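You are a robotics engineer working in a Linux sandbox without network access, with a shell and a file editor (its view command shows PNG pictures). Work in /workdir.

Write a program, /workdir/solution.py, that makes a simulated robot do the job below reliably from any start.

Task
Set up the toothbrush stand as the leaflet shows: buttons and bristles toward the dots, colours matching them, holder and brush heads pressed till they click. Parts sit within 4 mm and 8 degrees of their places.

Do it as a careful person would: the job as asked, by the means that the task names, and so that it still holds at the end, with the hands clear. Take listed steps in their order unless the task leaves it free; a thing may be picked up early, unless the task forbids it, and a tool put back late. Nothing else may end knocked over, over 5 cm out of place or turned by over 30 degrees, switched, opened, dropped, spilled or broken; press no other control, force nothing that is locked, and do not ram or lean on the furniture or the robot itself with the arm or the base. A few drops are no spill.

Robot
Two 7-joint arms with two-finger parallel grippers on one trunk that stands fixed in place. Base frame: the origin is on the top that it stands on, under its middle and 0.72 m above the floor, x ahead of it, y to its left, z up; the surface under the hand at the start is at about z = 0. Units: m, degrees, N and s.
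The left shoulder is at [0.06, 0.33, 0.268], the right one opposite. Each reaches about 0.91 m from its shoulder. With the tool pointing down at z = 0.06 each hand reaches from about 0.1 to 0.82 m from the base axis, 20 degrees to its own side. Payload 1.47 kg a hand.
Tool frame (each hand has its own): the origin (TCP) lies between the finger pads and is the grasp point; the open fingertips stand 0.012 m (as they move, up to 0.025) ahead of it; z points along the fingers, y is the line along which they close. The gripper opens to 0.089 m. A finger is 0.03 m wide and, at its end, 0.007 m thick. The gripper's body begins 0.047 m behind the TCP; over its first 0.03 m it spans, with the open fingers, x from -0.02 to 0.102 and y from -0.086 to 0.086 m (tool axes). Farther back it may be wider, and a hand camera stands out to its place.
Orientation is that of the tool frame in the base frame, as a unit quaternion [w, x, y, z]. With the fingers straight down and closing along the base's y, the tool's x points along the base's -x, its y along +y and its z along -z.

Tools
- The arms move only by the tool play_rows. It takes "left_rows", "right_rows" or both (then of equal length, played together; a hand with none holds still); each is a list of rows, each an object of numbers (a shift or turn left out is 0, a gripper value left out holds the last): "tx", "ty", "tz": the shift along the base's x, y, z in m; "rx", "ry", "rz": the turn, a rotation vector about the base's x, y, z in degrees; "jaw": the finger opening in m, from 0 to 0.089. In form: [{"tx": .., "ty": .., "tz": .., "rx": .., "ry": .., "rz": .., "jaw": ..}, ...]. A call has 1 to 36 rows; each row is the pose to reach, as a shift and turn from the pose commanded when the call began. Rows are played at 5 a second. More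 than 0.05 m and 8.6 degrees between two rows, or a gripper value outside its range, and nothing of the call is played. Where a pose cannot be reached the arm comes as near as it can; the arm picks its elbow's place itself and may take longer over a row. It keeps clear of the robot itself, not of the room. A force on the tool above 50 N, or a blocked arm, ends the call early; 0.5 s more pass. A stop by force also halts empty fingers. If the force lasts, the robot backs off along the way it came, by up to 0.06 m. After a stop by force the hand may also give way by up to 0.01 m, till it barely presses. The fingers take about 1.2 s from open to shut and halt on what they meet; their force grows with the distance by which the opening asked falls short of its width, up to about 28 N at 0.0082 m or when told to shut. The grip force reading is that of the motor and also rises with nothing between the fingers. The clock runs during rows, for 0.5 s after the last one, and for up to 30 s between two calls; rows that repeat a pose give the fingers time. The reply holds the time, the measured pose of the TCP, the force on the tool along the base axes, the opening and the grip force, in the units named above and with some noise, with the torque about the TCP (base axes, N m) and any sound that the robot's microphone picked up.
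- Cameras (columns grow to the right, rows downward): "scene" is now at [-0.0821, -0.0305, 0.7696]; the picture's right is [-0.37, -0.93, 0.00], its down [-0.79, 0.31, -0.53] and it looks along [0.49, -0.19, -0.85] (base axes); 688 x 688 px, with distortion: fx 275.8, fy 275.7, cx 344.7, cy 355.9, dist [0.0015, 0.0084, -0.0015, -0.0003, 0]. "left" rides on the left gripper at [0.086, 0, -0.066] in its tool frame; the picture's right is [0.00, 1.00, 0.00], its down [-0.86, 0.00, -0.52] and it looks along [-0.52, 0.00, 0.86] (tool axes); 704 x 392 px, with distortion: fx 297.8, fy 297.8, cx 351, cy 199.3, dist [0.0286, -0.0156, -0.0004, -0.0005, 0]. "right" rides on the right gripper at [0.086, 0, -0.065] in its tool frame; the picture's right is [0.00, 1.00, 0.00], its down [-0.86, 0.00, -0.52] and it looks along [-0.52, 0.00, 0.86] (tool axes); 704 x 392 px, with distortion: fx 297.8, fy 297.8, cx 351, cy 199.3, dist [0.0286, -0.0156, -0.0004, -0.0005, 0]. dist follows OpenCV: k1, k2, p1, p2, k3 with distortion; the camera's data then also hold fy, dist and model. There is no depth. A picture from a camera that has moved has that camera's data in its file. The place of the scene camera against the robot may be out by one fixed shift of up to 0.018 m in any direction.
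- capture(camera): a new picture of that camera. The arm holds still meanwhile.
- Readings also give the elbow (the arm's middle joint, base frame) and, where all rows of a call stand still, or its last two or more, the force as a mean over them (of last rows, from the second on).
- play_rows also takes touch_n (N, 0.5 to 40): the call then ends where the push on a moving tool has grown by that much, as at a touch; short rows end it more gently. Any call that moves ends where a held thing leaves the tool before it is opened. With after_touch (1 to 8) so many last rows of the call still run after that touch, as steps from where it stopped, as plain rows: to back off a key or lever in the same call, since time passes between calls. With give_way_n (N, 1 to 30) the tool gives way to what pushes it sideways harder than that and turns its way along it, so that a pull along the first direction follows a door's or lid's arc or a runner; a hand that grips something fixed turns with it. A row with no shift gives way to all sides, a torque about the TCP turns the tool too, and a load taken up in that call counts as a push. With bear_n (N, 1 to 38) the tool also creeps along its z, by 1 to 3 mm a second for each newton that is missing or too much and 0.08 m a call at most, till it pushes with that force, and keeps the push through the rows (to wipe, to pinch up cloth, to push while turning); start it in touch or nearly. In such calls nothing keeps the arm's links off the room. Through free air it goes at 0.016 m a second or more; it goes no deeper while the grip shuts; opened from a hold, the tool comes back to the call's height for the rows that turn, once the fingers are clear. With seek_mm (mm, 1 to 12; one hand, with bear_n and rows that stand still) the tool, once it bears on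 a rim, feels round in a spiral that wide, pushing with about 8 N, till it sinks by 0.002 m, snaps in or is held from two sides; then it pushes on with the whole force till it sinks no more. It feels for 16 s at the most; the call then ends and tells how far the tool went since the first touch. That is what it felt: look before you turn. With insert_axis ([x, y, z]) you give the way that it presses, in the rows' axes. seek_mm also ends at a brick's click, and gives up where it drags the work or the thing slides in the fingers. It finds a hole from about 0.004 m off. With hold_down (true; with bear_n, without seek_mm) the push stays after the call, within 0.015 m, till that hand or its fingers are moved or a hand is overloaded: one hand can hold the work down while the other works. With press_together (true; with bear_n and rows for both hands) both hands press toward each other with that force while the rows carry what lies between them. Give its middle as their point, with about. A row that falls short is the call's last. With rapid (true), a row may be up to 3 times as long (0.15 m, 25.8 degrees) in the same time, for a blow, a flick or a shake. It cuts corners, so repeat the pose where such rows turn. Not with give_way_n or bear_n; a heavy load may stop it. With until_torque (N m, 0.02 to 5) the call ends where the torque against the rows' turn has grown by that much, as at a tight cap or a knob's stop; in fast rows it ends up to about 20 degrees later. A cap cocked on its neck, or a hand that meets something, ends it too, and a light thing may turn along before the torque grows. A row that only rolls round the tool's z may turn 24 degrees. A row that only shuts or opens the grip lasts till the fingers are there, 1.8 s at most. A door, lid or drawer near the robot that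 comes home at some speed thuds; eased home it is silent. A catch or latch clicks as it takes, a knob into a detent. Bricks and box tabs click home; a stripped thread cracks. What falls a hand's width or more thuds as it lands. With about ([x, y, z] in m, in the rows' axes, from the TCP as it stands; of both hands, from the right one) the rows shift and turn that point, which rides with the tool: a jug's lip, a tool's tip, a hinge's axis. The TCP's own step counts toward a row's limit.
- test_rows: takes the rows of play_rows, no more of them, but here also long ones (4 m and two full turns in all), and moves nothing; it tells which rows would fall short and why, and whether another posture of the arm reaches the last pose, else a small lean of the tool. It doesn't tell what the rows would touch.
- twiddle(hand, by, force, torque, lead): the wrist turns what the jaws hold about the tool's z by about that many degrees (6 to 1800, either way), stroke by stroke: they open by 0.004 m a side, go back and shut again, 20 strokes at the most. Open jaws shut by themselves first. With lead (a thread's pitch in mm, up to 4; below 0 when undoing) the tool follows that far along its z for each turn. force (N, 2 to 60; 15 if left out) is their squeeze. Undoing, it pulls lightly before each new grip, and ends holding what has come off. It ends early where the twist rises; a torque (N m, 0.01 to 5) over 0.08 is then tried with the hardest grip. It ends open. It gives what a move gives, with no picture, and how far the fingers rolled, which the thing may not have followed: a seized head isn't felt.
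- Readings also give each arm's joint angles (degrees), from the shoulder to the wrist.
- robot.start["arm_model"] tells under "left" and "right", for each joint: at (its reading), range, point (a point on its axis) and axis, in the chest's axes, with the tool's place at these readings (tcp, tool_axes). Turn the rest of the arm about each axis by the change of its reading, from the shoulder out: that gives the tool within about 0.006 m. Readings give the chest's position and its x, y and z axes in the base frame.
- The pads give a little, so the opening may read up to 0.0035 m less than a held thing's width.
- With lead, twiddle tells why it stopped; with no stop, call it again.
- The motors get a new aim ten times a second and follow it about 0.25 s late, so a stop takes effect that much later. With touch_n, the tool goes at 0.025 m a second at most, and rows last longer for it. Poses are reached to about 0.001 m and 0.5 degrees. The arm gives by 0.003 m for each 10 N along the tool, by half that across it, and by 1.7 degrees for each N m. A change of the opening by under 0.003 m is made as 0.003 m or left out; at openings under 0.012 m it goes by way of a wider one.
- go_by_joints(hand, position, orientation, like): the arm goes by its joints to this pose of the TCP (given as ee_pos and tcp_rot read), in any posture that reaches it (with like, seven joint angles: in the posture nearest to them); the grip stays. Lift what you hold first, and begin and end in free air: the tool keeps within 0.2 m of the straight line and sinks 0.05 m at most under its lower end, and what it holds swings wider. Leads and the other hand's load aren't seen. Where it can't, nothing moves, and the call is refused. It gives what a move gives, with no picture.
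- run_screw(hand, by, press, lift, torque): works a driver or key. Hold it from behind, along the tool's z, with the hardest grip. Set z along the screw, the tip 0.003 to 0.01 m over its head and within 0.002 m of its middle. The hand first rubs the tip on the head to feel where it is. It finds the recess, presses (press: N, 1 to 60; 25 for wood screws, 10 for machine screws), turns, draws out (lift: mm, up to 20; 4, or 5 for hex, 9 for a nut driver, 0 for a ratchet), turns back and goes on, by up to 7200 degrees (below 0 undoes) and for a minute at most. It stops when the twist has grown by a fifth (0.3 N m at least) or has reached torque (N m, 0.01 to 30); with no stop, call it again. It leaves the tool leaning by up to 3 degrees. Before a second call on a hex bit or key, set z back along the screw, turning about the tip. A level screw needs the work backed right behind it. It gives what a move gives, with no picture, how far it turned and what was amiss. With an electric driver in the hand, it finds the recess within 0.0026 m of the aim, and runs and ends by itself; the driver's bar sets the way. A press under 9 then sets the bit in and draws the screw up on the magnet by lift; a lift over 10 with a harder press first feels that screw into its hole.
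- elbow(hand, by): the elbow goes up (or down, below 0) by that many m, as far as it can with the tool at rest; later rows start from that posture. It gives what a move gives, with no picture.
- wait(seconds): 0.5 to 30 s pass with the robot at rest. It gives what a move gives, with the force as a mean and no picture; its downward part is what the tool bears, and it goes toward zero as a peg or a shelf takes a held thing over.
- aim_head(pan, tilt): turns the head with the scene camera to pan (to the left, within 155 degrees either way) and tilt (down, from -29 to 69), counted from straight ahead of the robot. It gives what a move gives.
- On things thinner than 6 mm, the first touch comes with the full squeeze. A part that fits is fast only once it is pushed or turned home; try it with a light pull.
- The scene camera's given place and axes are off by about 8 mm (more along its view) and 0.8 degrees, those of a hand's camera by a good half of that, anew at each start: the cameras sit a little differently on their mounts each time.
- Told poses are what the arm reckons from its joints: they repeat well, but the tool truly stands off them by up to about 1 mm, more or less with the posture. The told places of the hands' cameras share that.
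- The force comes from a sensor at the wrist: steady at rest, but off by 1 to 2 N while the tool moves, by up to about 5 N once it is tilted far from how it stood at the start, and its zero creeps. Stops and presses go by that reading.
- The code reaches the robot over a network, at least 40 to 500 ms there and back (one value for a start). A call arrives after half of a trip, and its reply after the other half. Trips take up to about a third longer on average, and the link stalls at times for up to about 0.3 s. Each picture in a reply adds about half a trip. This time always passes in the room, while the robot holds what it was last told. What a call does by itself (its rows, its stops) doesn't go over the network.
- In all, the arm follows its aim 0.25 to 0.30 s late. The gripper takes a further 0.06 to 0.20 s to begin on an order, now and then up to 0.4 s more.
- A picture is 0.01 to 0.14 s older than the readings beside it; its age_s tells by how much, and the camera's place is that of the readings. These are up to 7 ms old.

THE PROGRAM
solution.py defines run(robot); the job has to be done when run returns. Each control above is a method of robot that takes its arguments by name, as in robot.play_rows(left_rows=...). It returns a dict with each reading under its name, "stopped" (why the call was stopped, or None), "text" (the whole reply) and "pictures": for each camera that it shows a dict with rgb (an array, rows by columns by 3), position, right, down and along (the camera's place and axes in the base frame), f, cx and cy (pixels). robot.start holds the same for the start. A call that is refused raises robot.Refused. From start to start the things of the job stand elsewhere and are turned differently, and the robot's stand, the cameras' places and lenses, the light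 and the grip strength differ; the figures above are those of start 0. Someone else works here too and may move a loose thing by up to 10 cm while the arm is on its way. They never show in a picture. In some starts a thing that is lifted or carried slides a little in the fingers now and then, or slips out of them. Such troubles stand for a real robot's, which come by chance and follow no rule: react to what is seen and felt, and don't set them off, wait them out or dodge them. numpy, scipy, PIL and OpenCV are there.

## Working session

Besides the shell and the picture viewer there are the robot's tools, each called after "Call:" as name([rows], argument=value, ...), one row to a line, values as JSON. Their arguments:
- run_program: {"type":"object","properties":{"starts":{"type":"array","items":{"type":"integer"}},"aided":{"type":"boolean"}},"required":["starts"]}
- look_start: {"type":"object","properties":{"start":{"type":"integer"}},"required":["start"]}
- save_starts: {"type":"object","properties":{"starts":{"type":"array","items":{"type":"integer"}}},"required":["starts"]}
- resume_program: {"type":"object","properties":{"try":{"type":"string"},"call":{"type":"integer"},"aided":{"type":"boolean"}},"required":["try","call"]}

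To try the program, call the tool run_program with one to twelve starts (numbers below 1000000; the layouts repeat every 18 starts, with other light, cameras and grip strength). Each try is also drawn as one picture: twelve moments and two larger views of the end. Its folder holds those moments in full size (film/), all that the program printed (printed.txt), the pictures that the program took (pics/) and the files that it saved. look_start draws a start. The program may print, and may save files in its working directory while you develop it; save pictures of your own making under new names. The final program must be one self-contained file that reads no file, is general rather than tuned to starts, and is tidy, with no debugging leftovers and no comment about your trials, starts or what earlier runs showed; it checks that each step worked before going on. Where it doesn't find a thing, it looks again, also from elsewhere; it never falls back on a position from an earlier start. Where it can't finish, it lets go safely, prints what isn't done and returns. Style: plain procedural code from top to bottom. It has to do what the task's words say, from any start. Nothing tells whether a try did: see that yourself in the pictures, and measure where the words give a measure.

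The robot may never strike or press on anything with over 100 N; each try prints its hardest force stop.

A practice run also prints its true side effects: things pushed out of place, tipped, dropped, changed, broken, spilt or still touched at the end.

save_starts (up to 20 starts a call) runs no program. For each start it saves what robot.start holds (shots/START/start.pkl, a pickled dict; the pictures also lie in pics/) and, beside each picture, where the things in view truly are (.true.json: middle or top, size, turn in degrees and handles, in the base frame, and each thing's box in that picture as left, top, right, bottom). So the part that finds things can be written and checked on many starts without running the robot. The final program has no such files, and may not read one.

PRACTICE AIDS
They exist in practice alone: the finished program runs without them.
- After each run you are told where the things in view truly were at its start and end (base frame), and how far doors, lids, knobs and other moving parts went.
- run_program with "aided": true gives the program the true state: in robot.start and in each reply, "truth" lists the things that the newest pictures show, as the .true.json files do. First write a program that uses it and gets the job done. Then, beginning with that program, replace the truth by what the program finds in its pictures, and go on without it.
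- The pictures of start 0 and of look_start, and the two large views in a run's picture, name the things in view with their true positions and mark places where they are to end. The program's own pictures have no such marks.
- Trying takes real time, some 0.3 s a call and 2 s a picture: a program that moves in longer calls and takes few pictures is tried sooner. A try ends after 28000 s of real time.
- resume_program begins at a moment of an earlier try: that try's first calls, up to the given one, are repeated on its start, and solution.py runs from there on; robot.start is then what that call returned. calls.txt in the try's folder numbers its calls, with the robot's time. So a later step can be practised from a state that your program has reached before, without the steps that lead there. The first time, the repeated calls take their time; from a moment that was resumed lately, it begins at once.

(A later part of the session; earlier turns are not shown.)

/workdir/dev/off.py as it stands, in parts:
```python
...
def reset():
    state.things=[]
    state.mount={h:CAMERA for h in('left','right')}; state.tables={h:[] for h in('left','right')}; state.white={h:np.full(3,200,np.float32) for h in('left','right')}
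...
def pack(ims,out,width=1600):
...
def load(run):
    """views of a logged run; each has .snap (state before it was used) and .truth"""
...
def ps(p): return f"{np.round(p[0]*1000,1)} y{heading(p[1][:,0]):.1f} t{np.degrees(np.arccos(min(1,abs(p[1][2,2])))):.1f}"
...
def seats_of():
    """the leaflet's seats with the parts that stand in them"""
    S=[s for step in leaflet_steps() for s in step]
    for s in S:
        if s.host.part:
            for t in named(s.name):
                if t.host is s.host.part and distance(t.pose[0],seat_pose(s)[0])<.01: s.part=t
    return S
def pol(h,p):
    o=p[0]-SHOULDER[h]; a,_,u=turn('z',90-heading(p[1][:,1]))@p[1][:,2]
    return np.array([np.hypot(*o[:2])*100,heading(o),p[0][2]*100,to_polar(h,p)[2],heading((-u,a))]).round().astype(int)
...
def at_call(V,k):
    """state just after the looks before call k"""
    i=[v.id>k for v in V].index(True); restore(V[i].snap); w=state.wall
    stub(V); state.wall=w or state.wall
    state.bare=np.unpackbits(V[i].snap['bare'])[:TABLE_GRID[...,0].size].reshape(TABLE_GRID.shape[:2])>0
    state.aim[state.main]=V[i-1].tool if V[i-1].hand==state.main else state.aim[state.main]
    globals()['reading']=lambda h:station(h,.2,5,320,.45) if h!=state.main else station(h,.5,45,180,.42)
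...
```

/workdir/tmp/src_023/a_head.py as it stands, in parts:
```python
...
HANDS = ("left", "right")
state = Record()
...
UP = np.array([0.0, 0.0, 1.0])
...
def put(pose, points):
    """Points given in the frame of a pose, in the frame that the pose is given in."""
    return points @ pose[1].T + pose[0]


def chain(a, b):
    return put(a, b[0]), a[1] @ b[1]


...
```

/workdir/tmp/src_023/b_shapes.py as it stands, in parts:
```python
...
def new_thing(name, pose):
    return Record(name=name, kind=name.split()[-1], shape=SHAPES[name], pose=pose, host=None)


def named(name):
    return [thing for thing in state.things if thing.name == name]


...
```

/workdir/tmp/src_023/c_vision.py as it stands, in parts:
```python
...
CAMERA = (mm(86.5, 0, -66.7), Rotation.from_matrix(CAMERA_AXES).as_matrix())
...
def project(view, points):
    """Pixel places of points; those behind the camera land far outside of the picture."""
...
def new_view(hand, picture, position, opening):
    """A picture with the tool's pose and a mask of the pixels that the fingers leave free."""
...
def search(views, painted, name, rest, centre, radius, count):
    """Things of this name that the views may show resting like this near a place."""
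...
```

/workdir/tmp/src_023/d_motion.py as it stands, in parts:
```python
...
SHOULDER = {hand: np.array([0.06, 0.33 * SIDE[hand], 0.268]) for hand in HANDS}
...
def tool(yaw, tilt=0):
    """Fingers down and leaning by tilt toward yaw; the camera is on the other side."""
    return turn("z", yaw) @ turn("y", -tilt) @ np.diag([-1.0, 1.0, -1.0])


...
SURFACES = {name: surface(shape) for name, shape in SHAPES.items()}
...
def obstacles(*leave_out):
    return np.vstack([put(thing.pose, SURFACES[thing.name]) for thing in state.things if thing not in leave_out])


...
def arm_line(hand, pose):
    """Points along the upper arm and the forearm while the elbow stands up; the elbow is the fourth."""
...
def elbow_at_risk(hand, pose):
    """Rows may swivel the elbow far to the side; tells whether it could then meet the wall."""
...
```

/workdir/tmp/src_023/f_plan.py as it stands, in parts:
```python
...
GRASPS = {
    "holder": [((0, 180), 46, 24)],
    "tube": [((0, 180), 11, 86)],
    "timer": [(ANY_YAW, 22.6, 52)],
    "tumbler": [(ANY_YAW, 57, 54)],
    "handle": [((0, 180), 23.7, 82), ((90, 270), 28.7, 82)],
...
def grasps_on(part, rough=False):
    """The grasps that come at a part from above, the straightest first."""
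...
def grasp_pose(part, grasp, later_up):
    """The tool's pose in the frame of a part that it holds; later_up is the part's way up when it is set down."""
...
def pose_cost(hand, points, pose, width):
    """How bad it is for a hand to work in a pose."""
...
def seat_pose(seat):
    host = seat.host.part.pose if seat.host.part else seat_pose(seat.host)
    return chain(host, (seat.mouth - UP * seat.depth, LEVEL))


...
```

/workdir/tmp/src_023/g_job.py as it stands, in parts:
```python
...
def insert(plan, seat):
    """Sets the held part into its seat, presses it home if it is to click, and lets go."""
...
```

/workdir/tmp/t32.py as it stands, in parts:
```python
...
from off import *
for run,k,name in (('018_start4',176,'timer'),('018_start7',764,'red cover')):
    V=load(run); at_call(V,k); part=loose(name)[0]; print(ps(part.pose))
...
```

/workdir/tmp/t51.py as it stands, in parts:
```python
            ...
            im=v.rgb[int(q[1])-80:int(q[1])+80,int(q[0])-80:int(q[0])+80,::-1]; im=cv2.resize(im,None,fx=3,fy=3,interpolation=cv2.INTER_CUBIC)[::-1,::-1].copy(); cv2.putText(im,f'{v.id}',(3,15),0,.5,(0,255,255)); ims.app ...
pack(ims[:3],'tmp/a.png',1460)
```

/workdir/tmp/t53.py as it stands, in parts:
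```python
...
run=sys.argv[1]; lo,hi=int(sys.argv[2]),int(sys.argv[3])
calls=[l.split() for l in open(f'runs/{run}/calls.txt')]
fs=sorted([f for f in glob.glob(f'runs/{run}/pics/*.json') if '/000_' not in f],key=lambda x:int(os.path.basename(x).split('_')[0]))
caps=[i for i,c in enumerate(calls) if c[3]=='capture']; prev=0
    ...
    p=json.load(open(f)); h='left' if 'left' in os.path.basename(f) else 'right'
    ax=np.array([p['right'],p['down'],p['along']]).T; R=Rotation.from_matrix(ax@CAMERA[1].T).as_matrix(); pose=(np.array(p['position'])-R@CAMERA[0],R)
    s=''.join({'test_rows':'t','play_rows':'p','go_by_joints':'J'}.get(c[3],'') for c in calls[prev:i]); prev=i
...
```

```bash
cd /workdir; cat > tmp/t55.py <<'E'
import sys; sys.path.insert(0,'dev')
from off import *
V=load('022_start93'); at_call(V,108)
c=named('red cover')[0]; print(ps(c.pose),state.wall,'leaflet',ps(named('leaflet')[0].pose))
S=seats_of(); things=[t for t in state.things if t.kind not in GRASPS]+[new_thing(s.name,seat_pose(s)) for s in S]
points=np.vstack([put(t.pose,SURFACES[t.name]) for t in things])
for h in HANDS:
    for g in grasps_on(c,True):
        p=chain(c.pose,grasp_pose(c,g,UP)); k=pose_cost(h,points,p,g.width); k0=pose_cost(h,obstacles(c),p,g.width)
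        if min(k,k0)<np.inf and g.doubt in(0,1): print(h,'rough' if g.doubt else '',pol(h,p),f'late {k:.1f} now {k0:.1f} span',round(np.linalg.norm(arm_line(h,p)[-1]-SHOULDER[h]),3),elbow_at_risk(h,p))
E
python tmp/t55.py | head -70
```

```text
[ 253.  -394.4    0. ] y9.3 t0.0 (array([-0.7033, -0.7109, -0.    ]), 0.4689233878334318) leaflet [ 222.8 -575.5    0. ] y129.3 t0.0
left  [ 75 -75   3 174 -12] late 1.5 now 1.5 span 0.629 False
left  [ 75 -75   4 173 -24] late inf now 1.2 span 0.582 False
left  [ 75 -75   4 173 -30] late inf now 2.2 span 0.561 False
right  [ 20 -18   3 208   0] late inf now 4.5 span 0.128 True
right  [ 20 -18   3 118   0] late 5.9 now 5.9 span 0.128 True
right  [ 20 -18   3 298   0] late inf now 4.8 span 0.128 True
right  [ 21 -20   3 105 -12] late 7.0 now 6.9 span 0.111 True
right  [ 21 -20   3 285  12] late inf now 7.1 span 0.111 True
right  [ 20 -17   3 308 -12] late 4.6 now 3.9 span 0.155 True
right  [ 20 -19   3 203  12] late inf now 2.8 span 0.173 True
right  [ 20 -18   4 317 -24] late 4.6 now 4.6 span 0.194 True
right  [ 20 -19   4  19 -24] late inf now 2.5 span 0.227 False
right  [ 20 -19   4 199  24] late inf now 3.1 span 0.227 False
right rough [ 20 -19   4  19 -24] late inf now 2.5 span 0.228 False
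```

```bash
cd /workdir; python - <<'E'
import glob,re,collections
T=collections.defaultdict(list)
for f in sorted(glob.glob('runs/02[012]_*/log.txt')):
    cur=None
    for l in open(f):
        m=re.search(r'PLAN (holder|head) \d+ \w+ w\d+ cost\S+ pick\[.*?\] place\[(.*?)\]',l)
        if m: plan=(m[1],abs(int(m[2].split()[-1])))
        if re.search(r'INSERT (holder|head)',l): cur=[]
        if cur is not None:
            m=re.search(r'LOWER (\d+)N left (\S+) side \[(.*?)\] ?(.*)',l)
            if m and int(m[1])>20: cur.append(m[1]+('s' if 'snap' in m[4] else ''))
            if re.search(r'\] SET |TROUBLE',l):
                if cur: T[plan].append('/'.join(cur))
                cur=None
for k in sorted(T): print(k,dict(collections.Counter(T[k])))
E
cat > tmp/t56.py <<'E'
import sys,json; sys.path.insert(0,'dev')
from off import *
run='023_start116'
calls=[l.split() for l in open(f'runs/{run}/calls.txt')]
fs=sorted([f for f in glob.glob(f'runs/{run}/pics/*.json') if '/000_' not in f],key=lambda x:int(os.path.basename(x).split('_')[0]))
caps=[i+1 for i,c in enumerate(calls) if c[3]=='capture']; ims=[]; reset()
for i,f in zip(caps,fs):
    p=json.load(open(f))
    if not(880<i<915 or i in(180,186,201)): continue
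    p['rgb']=cv2.imread(f[:-4]+'png')[:,:,::-1]
    ax=np.array([p['right'],p['down'],p['along']]).T; R=Rotation.from_matrix(ax@CAMERA[1].T).as_matrix()
    v=new_view('right',p,np.array(p['position'])-R@CAMERA[0],.089); print(i,pol('right',v.tool))
    if i<300: im=cv2.resize(v.rgb[20:392,170:540,::-1],None,fx=1.25,fy=1.25)[::-1,::-1].copy()
    else:
        if abs(v.tool[0][2]-.288)>.005: continue
        q=project(v,np.array([[.307,-.302,.127]]))[0].astype(int); im=cv2.resize(v.rgb[max(q[1]-58,0):q[1]+58,q[0]-58:q[0]+58,::-1],None,fx=4,fy=4,interpolation=cv2.INTER_CUBIC)[::-1,::-1].copy()
    cv2.putText(im,str(i),(3,15),0,.5,(0,255,255)); ims.append(im)
pack(ims,'tmp/a.png',1420)
E
python tmp/t56.py
```

```text
('head', 0) {'22s': 109}
('head', 12) {'22s': 24}
('head', 24) {'22s': 1}
('head', 30) {'22s': 1}
('head', 36) {'22s': 1}
('holder', 0) {'22s': 13}
('holder', 12) {'22s': 11}
('holder', 24) {'22s': 10}
('holder', 30) {'22s': 1}
180 [ 37 -18   8 136 -36]
186 [ 26  -7   9  26 -36]
201 [ 46 -13   8 180 -35]
884 [ 19  -1  24 207  12]
889 [ 27 -14  29  75 -15]
894 [ 37  -1  29 161 -15]
899 [ 33  18  29 246 -15]
905 [ 40 -25  34  22 -15]
910 [ 50   0  34  22 -15]
```

View /workdir/tmp/a.png

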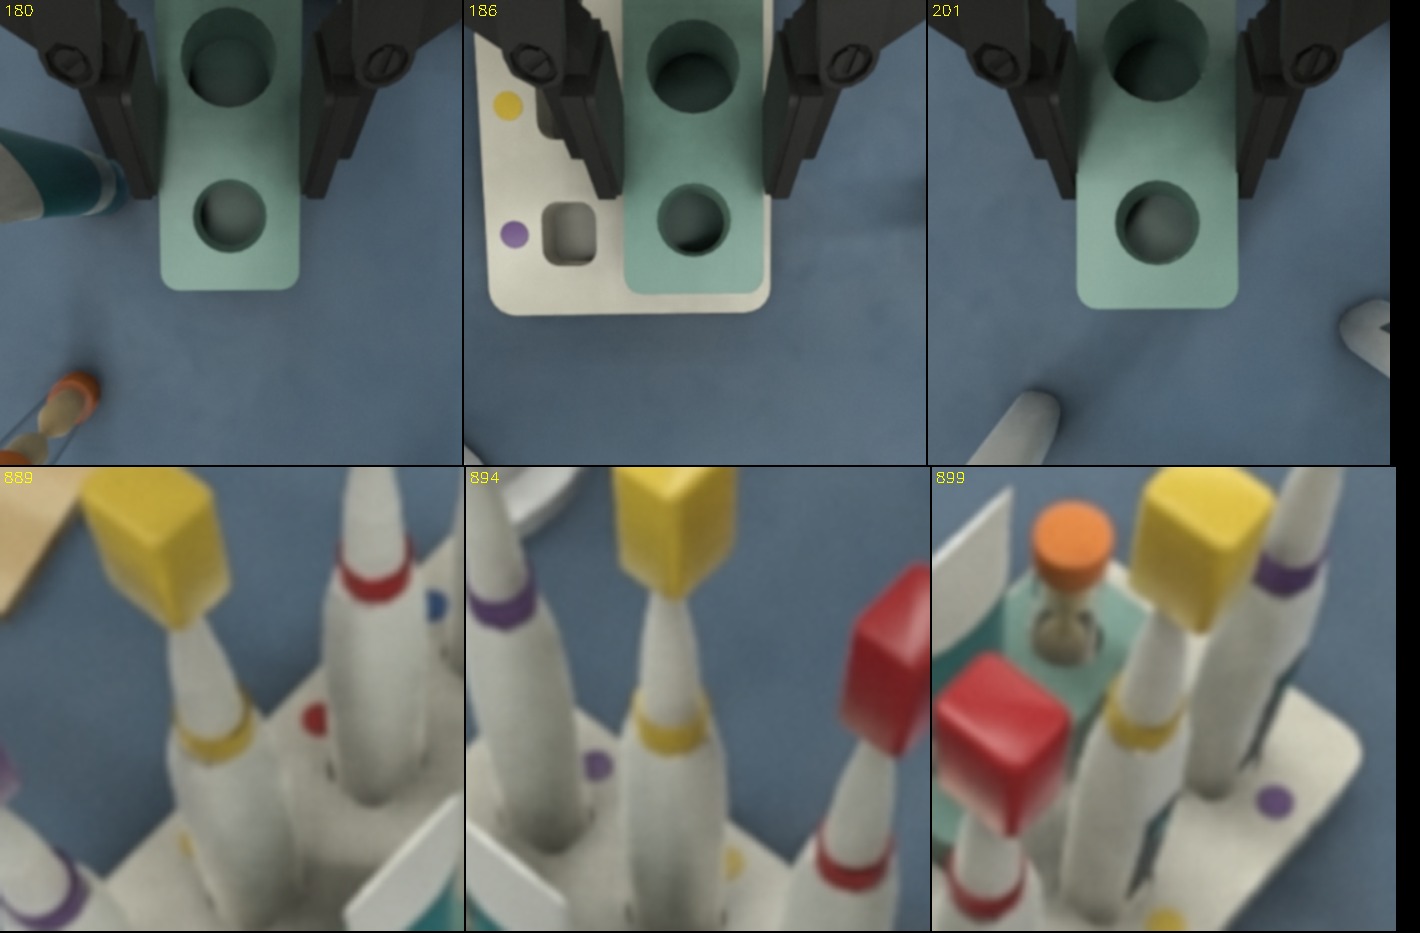

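```bash
cd /workdir; wc -l src/*.py; cat src/f_plan.py
```

```text
   84 src/a_head.py
  142 src/b_shapes.py
  397 src/c_vision.py
  389 src/d_motion.py
  248 src/e_find.py
  323 src/f_plan.py
  328 src/g_job.py
 1911 total

# ---------------------------------------------------------------- choosing a grasp

ANY_YAW = range(0, 360, 15)
TILTS = [*range(-168, 181, 12), -150, -30, 30, 150]

# For each kind of part: the hand's yaws round it, its width there and the height of the fingertips on it (mm).
GRASPS = {
    "holder": [((0, 180), 46, 24)],
    "tube": [((0, 180), 11, 86)],
    "timer": [(ANY_YAW, 22.6, 52)],
    "tumbler": [(ANY_YAW, 57, 54)],
    "handle": [((0, 180), 23.7, 82), ((90, 270), 28.7, 82)],
    "ring": [(ANY_YAW, 18.2, 1.2)],
    "head": [((0, 90, 180, 270), 10.8, 22)],
    "cover": [((0, 180), 20.1, 8), ((90, 270), 16.4, 8)],
}
# Rough grasps, from any side, will do for moving a part but not for fitting it. For standing parts:
# the height of the fingertips, how far off the pads' middle it is taken (mm), and the most that the hand may lean.
STANDING_GRASPS = {"cover": [(13, 0, 48), (13, 9, 36), (13, -9, 36)], "ring": [(1.2, 9, 0), (1.2, -9, 0)],
                   "tube": [(52, 0, 48)], "handle": [(82, 0, 48)], "head": [(22, 0, 48)]}
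# For fallen parts: the places along them at which they may be taken across; short ones may be taken end to end.
FALLEN_GRASPS = {"cover": [9], "tube": [52, 30, 8], "timer": [33, 8], "tumbler": [34, 14], "handle": [82, 50, 20],
                 "head": [22, 6]}
SHORT = ("holder", "timer", "tumbler", "ring", "cover", "head")
# The turns that leave a part looking the same.
LIKE_TURNS = {"tube": [0, 180], "cover": [0, 180], "timer": ANY_YAW, "tumbler": ANY_YAW, "ring": ANY_YAW}
MOST_LEAN = 66
PLAY = 0.014            # by how much the fingers open wider than a part
SQUEEZE = 0.009         # by how much they are told to shut narrower
LIFT = 0.03             # how far a part is lifted off the table, or off its seat, before it is carried
HOVER = 0.016           # how far above its seat a part is looked at


def lean(axes):
    """How far the fingers lean from straight down; infinite unless they close about level."""
    return np.degrees(np.arccos(np.clip(-axes[2, 2], -1, 1))) if abs(axes[2, 1]) < 0.2 else np.inf


def new_grasp(axes, height, width, aside=0, doubt=0, sink=8):
    return Record(axes=axes, height=height / 1000, width=width / 1000, aside=aside / 1000, doubt=doubt, sink=sink / 1000)


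def rough_grasps(part):
    points, length = SURFACES[part.name] * 1000, corners(part)[:, 2].max() * 1000
    across = STANDING_GRASPS.get(part.kind, [])
    if not upright(part.pose):
        across = [(height, 0, 180) for height in FALLEN_GRASPS.get(part.kind, [])]
    for yaw in ANY_YAW:
        for height, aside, most in across:
            width = 2 * abs(points[abs(points[:, 2] - height - 4) < 20] @ tool(yaw)[:, 1]).max()
            doubt = 1 + abs(aside) / 9 + abs(np.sin(np.radians(2 * yaw)))
            yield from (new_grasp(tool(yaw, tilt), height, width, aside, doubt) for tilt in TILTS if abs(tilt) <= most)
        for roll in (90, -90) if part.kind in SHORT else ():
            for aside in (0, 11, -11) if part.kind in ("cover", "head") else (0,):
                yield new_grasp(turn("z", yaw) @ turn("x", roll), length / 2 - 4, length, aside, 2 + abs(aside) / 5, 0)


def grasps_on(part, rough=False):
    """The grasps that come at a part from above, the straightest first."""
    found = [new_grasp(tool(yaw, tilt), height, width)
             for yaws, width, height in GRASPS[part.kind] for yaw in yaws for tilt in TILTS]
    found = [grasp for grasp in found + list(rough_grasps(part)) * rough if lean(part.pose[1] @ grasp.axes) < MOST_LEAN]
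    for grasp in found:
        grasp.cost = grasp.doubt + lean(part.pose[1] @ grasp.axes) / 10
    return sorted(found, key=lambda grasp: grasp.cost)


def grasp_pose(part, grasp, later_up):
    """The tool's pose in the frame of a part that it holds; later_up is the part's way up when it is set down."""
    up, fingers = part.pose[1][2], finger_boxes(grasp.width)
    aside = grasp.aside or np.clip(-0.046 * (up @ grasp.axes[:, 0]), -0.011, 0.011)
    pad = np.array([aside, 0, fingertip(grasp.width) - 0.004])
    pose = UP * (grasp.height + 0.004) - grasp.axes @ pad - up * grasp.sink * (abs(up[2]) < 0.5), grasp.axes
    for way, most in ((up, 0.03), (later_up, 0.013 * (part.kind != "ring"))):
        tips = min((put(pose, box_corners(*box)) @ way).min() for box in fingers)
        pose = shifted(pose, way * np.clip((corners(part) @ way).min() + 0.001 - tips, 0, most))
    return pose


def fits_round(part, pose, width):
    return clearance(SURFACES[part.name], pose, hand_bulk(width + 0.004)) > 0


def standoff(part, pose):
    """How far above a grasp the fingers are clear of the part."""
    return max(put(part.pose, corners(part))[:, 2].max() + 0.012 - lowest(pose, finger_boxes(0.03)), 0.03)


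def strain(hand, pose):
    """How awkward a pose is for the arm; infinite where it is out of the question."""
    wrist, twist = wrist_offset(hand, pose), to_polar(hand, pose)[2]
    outward, across, up = turn("z", -heading(pose[0] - SHOULDER[hand])) @ wrist
    stretch, fold = np.linalg.norm(wrist), np.linalg.norm([max(outward - 0.05, 0), across / 2, up])
    if stretch > REACH or fold < 0.13 or outward < 0.08 or not 18 < twist < 342:
        return np.inf
    arm, room, side_view = arm_line(hand, pose), arm_room(hand, pose), np.array([-UP, turn("z", heading(wrist))[:, 0]])
    bent_back = heading(side_view @ pose[1][:, 2]) - heading(side_view @ (arm[-1] - arm[3]))
    if room < 0.002 or bent_back > 44:
        return np.inf
    return ((abs(twist - 180) / 160) ** 4 + 70 * max(0.185 - fold, 0) + 25 * max(stretch - 0.67, 0)
            + 60 * max(0.03 - room, 0) + max(bent_back - 30, 0) / 7 + 2 * elbow_at_risk(hand, pose)
            + 7 * (outside_by(SHAPES["post"][-1], arm).min() < 0.05))


def crowding(points, pose, width):
    """How tight it is for the hand to come down to a pose; infinite where there is no room."""
    points, bulk = points[np.linalg.norm(points[:, :2] - pose[0][:2], axis=1) < 0.35], hand_bulk(width + PLAY)
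    if lowest(pose, BODY_BOXES) < 0.006:
        return np.inf
    room, tips = 0.05, lowest(pose, bulk[0][1])
    for lift in np.arange(0, 0.26, 0.025):
        points = points[points[:, 2] > tips + lift - (0.012 if lift else 0.0005)]
        room = min(room, clearance(points, shifted(pose, UP * lift), bulk))
        if room < 0.0025:
            return np.inf
    return 3 * max(1 - room / 0.012, 0) ** 2


def alike(a, b):
    return distance(a[0], b[0]) < 0.03 and distance(a[1][:, 2], b[1][:, 2]) < 0.15 and angle_between(a[1], b[1]) < 35


def pose_cost(hand, points, pose, width):
    """How bad it is for a hand to work in a pose."""
    slant = lean(pose[1])
    cost = strain(hand, pose) + strain(hand, shifted(pose, UP * 0.04)) / 10 + slant / 20 if slant < MOST_LEAN else np.inf
    if cost == np.inf:
        return cost
    return cost + crowding(points, pose, width) + 4 * sum(alike(pose, other) for other in state.failed)


def easy_to_take(part, points, rough):
    costs = (pose_cost(hand, points, chain(part.pose, grasp_pose(part, grasp, UP)), grasp.width) + 2 * (hand != state.main)
             for hand in hands_in_order() for grasp in grasps_on(part, rough))
    return any(cost < 3.5 for cost in costs)


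def options(hand, part, goals, rough=False):
    """The ways in which a hand could take a part and set it at one of the goals (pose, cost), the best first."""
    points, found, costs = obstacles(part), [], {}

    def cost_at(pose, width):
        key = tuple(np.r_[pose[0], pose[1].ravel()].round(4))
        if key not in costs:
            costs[key] = pose_cost(hand, points, pose, width)
        return costs[key]

    least = min(cost for _, cost in goals)
    for grasp in grasps_on(part, rough):
        if len({id(plan.grasp) for plan in found if plan.cost < least + grasp.cost}) > 7:
            break
        pose = grasp_pose(part, grasp, goals[0][0][1][2])
        pick = chain(part.pose, pose)
        if not fits_round(part, pose, grasp.width):
            continue
        first = grasp.doubt + cost_at(pick, grasp.width)
        for goal, extra in goals if first < np.inf else []:
            put_at = chain(goal, pose)
            cost = first + extra + cost_at(put_at, grasp.width)
            if cost < np.inf:
                cost += abs(to_polar(hand, put_at)[2] - to_polar(hand, pick)[2]) / 360
                found.append(Record(cost=cost, hand=hand, part=part, width=grasp.width, rough=bool(grasp.doubt > 0),
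                                    grasp=pose, goal=goal, pick=pick, place=put_at))
    return sorted(found, key=lambda plan: plan.cost)


def first_that_works(plans, lift):
    """The first of the plans that the robot says it can follow; lift is the height of the approach to the goal."""
    failed = []
    for plan in sorted(plans, key=lambda plan: plan.cost):
        if len(failed) >= 14:
            break
        if any(alike(pose, other) for pose in (plan.pick, plan.place) for other in failed):
            continue
        hand, jaw, above = plan.hand, plan.width + PLAY, shifted(plan.pick, UP * standoff(plan.part, plan.pick))
        use(hand)
        there = free_way(hand, above, jaw, line(above, plan.pick, 0.008))
        if not there:
            failed.append(plan.pick)
            continue
        bulk = hand_bulk(plan.width) + load_bulk(plan.part, invert(plan.grasp))
        onward = routes(hand, shifted(plan.pick, UP * LIFT), shifted(plan.place, UP * lift), bulk, plan.part)
        if any(reachable(hand, outline(there, 8) + outline(way, 17) + [plan.place], jaw) for way in islice(onward, 2)):
            return plan
        failed.append(plan.place)
    return None


def seat_pose(seat):
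    host = seat.host.part.pose if seat.host.part else seat_pose(seat.host)
    return chain(host, (seat.mouth - UP * seat.depth, LEVEL))


def seat_goals(seat):
    turns = LIKE_TURNS.get(seat.name.split()[-1], [0])
    return [(chain(seat_pose(seat), (np.zeros(3), turn("z", yaw))), 0) for yaw in turns]


def direct_plan(seat, dearest):
    """The best way to take a standing part straight to its seat."""
    for hand in hands_in_order():
        plans = [plan for part in loose(seat.name) if upright(part.pose)
                 for plan in options(hand, part, seat_goals(seat)) if plan.cost < dearest]
        plan = first_that_works(plans, seat.depth + LIFT + 0.006)
        if plan:
            return plan
    return None


def free_spots(part, hands, count):
    """Places on the bare table with room round them that these hands reach well, each with its cost."""
    size = np.linalg.norm(corners(part), axis=1).max() if part.kind == "holder" else 0.03
    spots = TABLE_GRID[cv2.erode(state.bare.astype(np.uint8), np.ones((7, 7), np.uint8)) > 0].astype(float)
    points, way = obstacles(part), np.linalg.norm(spots - part.pose[0] * [1, 1, 0], axis=1)
    room, headroom = (cKDTree(points[points[:, 2] > z, :2]).query(spots[:, :2])[0] for z in (-1, 0.22))
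    costs = 40 * np.maximum(0.09 + size - room, 0) + 15 * np.maximum(0.25 - headroom, 0) + 2 * way + 3 * (way < 0.05)
    costs += 30 * np.maximum(0.15 - spots[:, 0], 0)
    for hand in hands:
        costs += 20 * np.maximum(abs(np.linalg.norm((spots - SHOULDER[hand])[:, :2], axis=1) - 0.43) - 0.1, 0)
    costs[room < size + 0.015] = np.inf
    for _ in range(count):
        if np.isfinite(costs).any():
            spot, cost = spots[costs.argmin()], costs.min()
            costs[np.linalg.norm(spots - spot, axis=1) < 0.09] = np.inf
            yield spot, cost


def standing_goals(part, hand, seat):
    """Goals on the table for a part; best is one at which it faces the arm as it will in its seat."""
    ghost = seat and new_thing(part.name, seat_pose(seat))
    fitter = next((other for other in hands_in_order() if seat and options(other, ghost, seat_goals(seat))), hand)
    period = 360 / len(LIKE_TURNS.get(part.kind, [0]))
    goals = []
    for spot, cost in free_spots(part, {hand, fitter}, 4):
        best = heading(spot - SHOULDER[fitter])
        best += heading(ghost.pose[1][:, 0]) - heading(ghost.pose[0] - SHOULDER[fitter]) if seat else 0
        for yaw in range(0, 360, 30):
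            goals.append(((spot, turn("z", best + yaw)), cost + abs((yaw + period / 2) % period - period / 2) / 45))
    return goals


def lying_goals(part, hand, rest):
    """Goals on the table at which a part lies so that the main hand can stand it up; best with its top toward the arm."""
    ghost, points, goals = new_thing(part.name, rest), obstacles(part), []
    grasps = [(grasp_pose(ghost, grasp, UP), grasp.width) for grasp in grasps_on(ghost, True) if lean(grasp.axes) < MOST_LEAN]
    grasps = [(pose, width) for pose, width in grasps if fits_round(ghost, pose, width) and lowest(pose, BODY_BOXES) > 0.006]
    for spot, cost in free_spots(part, {hand, state.main}, 5):
        for yaw in range(-180, 180, 30):
            goal = chain((spot, turn("z", heading(SHOULDER[state.main] - spot) + yaw)), rest)
            later = min((pose_cost(state.main, points, chain(goal, pose), width) for pose, width in grasps), default=np.inf)
            goals.append((goal, cost + min(later, 12) + abs(yaw) / 45))
    return goals


def parking(part, rest, hand, seat=None):
    return standing_goals(part, hand, seat) if upright(rest) else lying_goals(part, hand, rest)


def stable_poses(part):
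    """The ways to set a part down: standing, or else lying on a side that it can be turned to or has now."""
    x, y, z = part.pose[1][2]
    sides = on_side(0, 90, 180, 270) if abs(z) > 0.9 or part.kind == "holder" else on_side(heading((-x, y)))
    return [STANDING] + [resting(part.name, side) for side in sides + UPSIDE_DOWN * int(z < -0.9)]


def relay_plan(parts, seat=None):
    """A way to set one of these parts on a free spot: standing, or else lying, as a step toward that."""
    for hand in hands_in_order():
        for lying in (False, True):
            plans = []
            for part in [part for part in parts if not (lying and upright(part.pose))]:
                for rest in stable_poses(part)[1:] if lying else [STANDING]:
                    goals = parking(part, rest, hand, seat)
                    plans += options(hand, part, goals, True) if goals else []
            plan = first_that_works(plans, 2 * LIFT)
            if plan:
                return plan
    return None


def neighbours(parts, seated):
    """The loose parts near these, or else the seated ones that lift straight out, the nearest first."""
    def gap(thing):
        return min(distance(middle(thing)[:2], middle(part)[:2]) for part in parts)

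    kinds = ("tube", "timer", "tumbler", "handle") if seated else GRASPS
    others = [thing for thing in state.things
              if thing.kind in kinds and bool(thing.host) == seated and not riders(thing) and thing not in parts]
    return [thing for thing in sorted(others, key=gap) if gap(thing) < 0.13]


def blockers(parts, seated):
    """If none of these parts is easy to take: the neighbours without which one would be."""
    def easy_without(*things):
        return any(easy_to_take(part, obstacles(part, *things), not upright(part.pose)) for part in parts)

    return [] if easy_without() else [thing for thing in neighbours(parts, seated) if easy_without(thing)]


def clearing_plan(things):
    return next((plan for plan in (relay_plan([thing]) for thing in things) if plan), None)


def helping_plan(seat, last_resort):
    """A move toward filling a seat whose part can't be taken straight there."""
    parts = loose(seat.name)
    plan = clearing_plan(blockers(parts, False)) or relay_plan(parts, seat)
    if plan is None and last_resort:
        plan = clearing_plan(blockers(parts, True) + neighbours(parts, False))
    return plan


def hemmed_in(steps):
    """The loose parts that will be hard to get at when their turn has come and the stand has grown."""
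    things = [thing for thing in state.things if thing.kind not in GRASPS]
    found = []
    for step in steps:
        things += [new_thing(seat.name, seat_pose(seat)) for seat in step]
        points = np.vstack([put(thing.pose, SURFACES[thing.name]) for thing in things])
        parts = [part for name in dict.fromkeys(seat.name for seat in step) for part in loose(name)]
        found += [part for part in parts if not easy_to_take(part, points, False)]
    return found
```

```bash
cd /workdir; cat src/g_job.py
```

```text
# ---------------------------------------------------------------- taking and setting down

ROUND_ABOUT = [mm(0, 0, 0), mm(4, 0, 0), mm(-4, 0, 0), mm(0, 4, 0), mm(0, -4, 0)]
SEARCH_STEPS = [(0, 0), (0, 0), (1.3, 0), (-1.3, 0), (0, 1.3), (0, -1.3), (2.5, 0), (-2.5, 0)]


def gripping(hand):
    return state.held is not None and opening(hand) > state.squeeze + 0.002


def take(plan):
    """Picks a part up as planned, after a close look at it."""
    hand, part = plan.hand, plan.part
    state.failed += [plan.pick, plan.place]
    travel(hand, shifted(plan.pick, UP * standoff(part, plan.pick)), plan.width + PLAY)
    view, yaw_slack = look(hand), 0 if upright(part.pose) and LIKE_TURNS.get(part.kind) is ANY_YAW else 10
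    if not (refit([view], part, (4, 4, 0.2, 0, 0, yaw_slack), FOUND, ROUND_ABOUT)
            or abs(part.pose[1][2, 2]) < 0.999 and refit([view], part, (4, 4, 1.5, 4, 4, 10), FOUND, ROUND_ABOUT)):
        if part.host is None:
            state.things.remove(part)
        raise Trouble("the %s is not where it was" % part.name)
    if part.kind == "head" and upright(part.pose) and face_head([view], part):
        raise Trouble("the head faces another way than it seemed")
    pick = chain(part.pose, plan.grasp)
    move(hand, shifted(pick, UP * standoff(part, pick)))
    if not move(hand, pick, 0.005, touch_n=5) and distance(reading(hand)[0], pick[0]) > 0.002:
        raise Trouble("the fingers did not get down to the %s" % part.name)
    narrowest = min([width / 1000 for _, width, _ in GRASPS[part.kind]] + [plan.width - 0.003] * plan.rough)
    state.squeeze = max(narrowest - SQUEEZE, 0)
    set_jaw(hand, state.squeeze)
    least, most = (narrowest, plan.width + 0.006) if plan.rough else (plan.width, plan.width)
    if not least - 0.005 < opening(hand) < most + 0.003:
        raise Trouble("the fingers missed the %s" % part.name)
    grip = chain(invert(reading(hand)), part.pose)
    state.held, state.grip = part, (grip[0] * [1, 0, 1], grip[1])
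    if part.host:
        part.host = part.seat.part = None
    rise(hand, LIFT, 0.006)
    see_grip(look(hand))


def see_grip(view):
    """Measures how the held part sits between the fingers. It slides most readily along them."""
    part, axes = state.held, view.tool[1]
    if not gripping(view.hand):
        raise Trouble("the %s slipped out of the fingers" % part.name)
    part.pose = before = chain(view.tool, state.grip)
    best = max(fit([view], part, (0.3, 0.3, 0.3, 0.1, 0.15, 0.1), (3, 2, 2), axes), 0.33), part.pose
    searches = [(0.87, 0.08, (0.5, 0.4, 4, 0.1, 0.3, 0.1), [0])]
    if part.kind != "cover":        # too little shows of a cover to tell a turn from a shift
        searches.append((0.46, 0.25, (3, 0.4, 4, 0.3, 5, 0.3), [-9, -3, 3, 9]))
    for enough, doubt, slack, across in searches:
        for slide in [mm(x, 0, z) for x in across for z in range(-18, 25, 6) if best[0] < enough]:
            part.pose = shifted(before, axes @ slide)
            best = max(best, (fit([view], part, slack, (8, 4, 2, 2), axes) - doubt, part.pose), key=lambda trial: trial[0])
    part.pose = best[1]
    state.grip = chain(invert(view.tool), part.pose)


def release(hand):
    part = state.held
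    set_jaw(hand, opening(hand) + PLAY)
    state.held = None
    rise(hand, standoff(part, reading(hand)))


def line_up(hand, goal):
    """Comes down to a pose, and makes up for the arm's own error by its reading."""
    miss, aim = np.zeros(3), goal
    for _ in range(3):
        aim = shifted(aim, miss * 0.8)
        play(hand, line(state.aim[hand], shifted(aim, UP * 0.008), 0.004))
        arrived = move(hand, aim, 0.003, touch_n=4)
        miss = (goal[0] - reading(hand)[0]) * [1, 1, 0]
        if not arrived or np.linalg.norm(miss) < 0.00045:
            return


def lower(hand, home, force):
    """Lowers the hand till it is held up with this force; gives how far above home it ends."""
    for _ in range(2):
        before = reading(hand)[0][2]
        goal = np.r_[state.aim[hand][0][:2], home[0][2] - 0.003 - 0.0004 * force], state.aim[hand][1]
        move(hand, goal, 0.0015, touch_n=force)
        if reading(hand)[0][2] < home[0][2] + 0.001 or reading(hand)[0][2] > before - 0.001:
            break
    return reading(hand)[0][2] - home[0][2]


def set_down(hand, goal):
    """Stands or lays the held part on the table."""
    travel(hand, shifted(chain(goal, invert(state.grip)), UP * LIFT))
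    see_grip(look(hand))
    home = chain(goal, invert(state.grip))
    move(hand, shifted(home, UP * 0.015), 0.005, touch_n=4)
    lower(hand, shifted(home, -UP * 0.02), 3)
    state.held.pose = goal
    release(hand)


def put_aside(hand):
    """Sets the held part on any free spot that suits the way it is held."""
    part, points = state.held, obstacles(state.held)
    part.pose = chain(reading(hand), state.grip)
    for rest in stable_poses(part):
        goals = [(cost + pose_cost(hand, points, chain(goal, invert(state.grip)), opening(hand)), goal)
                 for goal, cost in parking(part, rest, hand)]
        for cost, goal in sorted(goals, key=lambda entry: entry[0])[:12]:
            place_at = chain(goal, invert(state.grip))
            if cost < np.inf and free_way(hand, shifted(place_at, UP * LIFT), None, [place_at]):
                return set_down(hand, goal)
    raise Trouble("there is no room for the %s" % part.name)


def see_seat(view, seat):
    """Brings the poses of the base and of the handle under a seat up to date."""
    base = named("base")[0]
    place(base, levelled(base.pose))
    if not refit([view], base, (1.5, 1.5, 0.5, 0.1, 0.1, 0.3), 0.3, ROUND_ABOUT[:1]):
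        raise Trouble("the base is not where it was")
    for handle in named("handle"):
        if seat.host.part in [handle] + riders(handle):
            refit([view], handle, (0.5, 0.5, 0.1, 0.15, 0.15, 0), 0.2)


def insert(plan, seat):
    """Sets the held part into its seat, presses it home if it is to click, and lets go."""
    hand, part = plan.hand, plan.part
    yaw = heading((seat_pose(seat)[1].T @ plan.goal[1])[:, 0])
    if LIKE_TURNS.get(part.kind) is ANY_YAW:
        yaw = heading((seat_pose(seat)[1].T @ plan.place[1] @ state.grip[1])[:, 0])

    def seated():
        return chain(seat_pose(seat), (np.zeros(3), turn("z", yaw)))

    def home(lift=0.0):
        return shifted(chain(seated(), invert(state.grip)), UP * lift)

    travel(hand, home(seat.depth + LIFT + 0.006))
    for across in SEARCH_STEPS:
        move(hand, home(seat.depth + HOVER), 0.005, touch_n=4)
        view = look(hand)
        see_grip(view)
        see_seat(view, seat)
        if seat.latch and distance(home()[0], chain(seated(), plan.grasp)[0]) > 0.008:
            raise Trouble("the %s has slid too far in the fingers to be pressed" % part.name)
        line_up(hand, shifted(home(seat.depth + 0.002), home()[1] @ mm(*across, 0) * [1, 1, 0]))
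        left = lower(hand, home(), 5)
        if seat.latch + 0.004 < left < seat.depth - 0.004:
            left = lower(hand, home(), 9)
        if left < seat.latch + 0.004:
            break
    else:
        raise Trouble("the %s doesn't go into its seat" % part.name)
    state.heard = ""
    for force in (22, 30, 38) if seat.latch else ():
        if "snap" not in state.heard:
            lower(hand, home(), force)
    if seat.latch and "snap" not in state.heard:
        raise Trouble("the %s doesn't click" % part.name)
    part.pose = seated()
    release(hand)
    if not refit([look(hand)], part, (0.5, 0.5, 1, 0.3, 0.3, 0), 0.25) and not seat.latch:
        state.things.remove(part)
        raise Trouble("the %s did not stay in its seat" % part.name)
    seat.part, seat.seen, part.seat, part.host = part, True, seat, seat.host.part
    del state.failed[-2:]


def let_go():
    """Frees the working hand; gives the place where something may have been left."""
    hand = state.hand
    if gripping(hand):
        rise(hand, 0.04)
        try:
            put_aside(hand)
            return reading(hand)[0]
        except Trouble as trouble:
            print(trouble)
    if gripping(hand):
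        lower(hand, (reading(hand)[0] * [1, 1, 0], LEVEL), 3)
    if state.held:
        state.things.remove(state.held)
    state.held = None
    set_jaw(hand, opening(hand) + PLAY)
    rise(hand, 0.06)
    return reading(hand)[0]


# ---------------------------------------------------------------- the job

def relay(plan):
    take(plan)
    set_down(plan.hand, plan.goal)
    del state.failed[-2:]
    look_again(plan.goal[0])


def make_room(steps):
    """Moves the parts that the growing stand would shut in to free spots while that can be done."""
    moved = []
    for _ in range(5):
        try:
            plan = clearing_plan([part for part in hemmed_in(steps) if part not in moved])
            if plan is None:
                return
            relay(plan)
            moved.append(plan.part)
        except Trouble as trouble:
            print(trouble)
            look_again(let_go())


def fill(seat):
    """Gets a part into a seat, by way of a free spot where it has fallen over or is hard to take."""
    moves = 0
    for _ in range(9):
        try:
            if not loose(seat.name):
                look_again(table_middle())
            if not loose(seat.name):
                return
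            plan = direct_plan(seat, 7 if moves == 0 else np.inf)
            if plan:
                take(plan)
                return insert(plan, seat)
            moves += 1
            plan = helping_plan(seat, moves > 1)
            if plan:
                relay(plan)
            elif moves > 1:
                return
        except Trouble as trouble:
            print(trouble)
            look_again(let_go())


def leaflet_steps():
    """The seats to be filled, step by step: each has its mouth on its host, its depth and its latch's travel (mm)."""
    def seat(name, host, mouth, depth, latch=0):
        return Record(name=name, host=host, mouth=mm(*mouth), depth=depth / 1000, latch=latch / 1000,
                      part=None, seen=False)

    base = Record(part=named("base")[0])
    holder = seat("holder", base, (50, 31, 26), 14, 7.5)
    handles = [seat("handle", base, (x, -28, 26), 18) for x in DOTS.values()]
    heads = [seat("head", handle, (0, 0, 140), 17, 7) for handle in handles]
    return [[holder],
            [seat("timer", holder, (28, 0, 36), 28), seat("tube", holder, (-22, 0, 36), 22)],
            [seat("tumbler", base, (-78, 31, 26), 10)],
            handles,
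            [seat(colour + " ring", handle, (0, 0, 140), 25) for colour, handle in zip(DOTS, handles)],
            heads,
            [seat(colour + " cover", head, (0, -3.5, 68), 24) for colour, head in zip(DOTS, heads)]]


def inspect(seats):
    """Looks round the stand. A part that doesn't show in its seat, and turns up elsewhere, has to be fitted again."""
    centre = named("base")[0].pose[0]
    views = views_round(centre + UP * 0.06)
    follow_base(views)
    for seat in [seat for seat in seats if seat.part]:
        near = plain_views(views, seat.part, 0.3)
        seat.seen = not near or any(refit([view], seat.part, (0.3, 0.3, 0.3, 0.1, 0.1, 0), 0.25) for view in near)
    doubtful = [seat for seat in seats if seat.part and not seat.seen]
    state.things = [thing for thing in state.things if all(thing is not seat.part for seat in doubtful)]
    account_for_things(views, centre)
    for seat in doubtful:
        if seat.name in missing():
            state.things.append(seat.part)
        else:
            seat.part = None


def build(steps):
    """Works on the first unfinished step till there is none, or till one has failed three times."""
    tries = [0] * len(steps)
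    while True:
        number = next((k for k, step in enumerate(steps) if any(seat.part is None for seat in step)), None)
        if number is None or tries[number] == 3:
            return
        tries[number] += 1
        make_room(steps)
        for seat in steps[number]:
            if seat.part is None:
                fill(seat)
        inspect(sum(steps, []))


def retire():
    """Leaves the hands empty and clear of the stand."""
    try:
        if state.held:
            let_go()
        park(state.hand)
    except Trouble as trouble:
        print(trouble)
        rise(state.hand, 0.08)


def begin(robot):
    state.robot, state.reply, state.heard = robot, robot.start, ""
    state.aim = {hand: reading(hand) for hand in HANDS}
    state.mount = {hand: CAMERA for hand in HANDS}
    state.tables = {hand: [] for hand in HANDS}
    state.white = {hand: np.full(3, 200, np.float32) for hand in HANDS}
    state.main = state.hand = "left" if robot.start["head pan, tilt"][0] > 0 else "right"
    state.held = state.grip = state.wall = None
    state.failed = []
    state.bare = np.zeros(TABLE_GRID.shape[:2], bool)
    state.things = [new_thing("post", STANDING)]
    state.things += [new_thing("pedestal", (SHOULDER[hand] * [1, 1, 0], LEVEL)) for hand in HANDS]


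def run(robot):
    begin(robot)
    steps = []
    try:
        survey()
        steps = leaflet_steps()
        build(steps)
    except Exception as trouble:
        print("The work can't go on:", trouble)
    retire()
    undone = [seat.name for step in steps for seat in step if not (seat.part and seat.seen)] if steps else ["everything"]
    print("Not done: " + ", ".join(undone) if undone else "The toothbrush stand is set up.")
```

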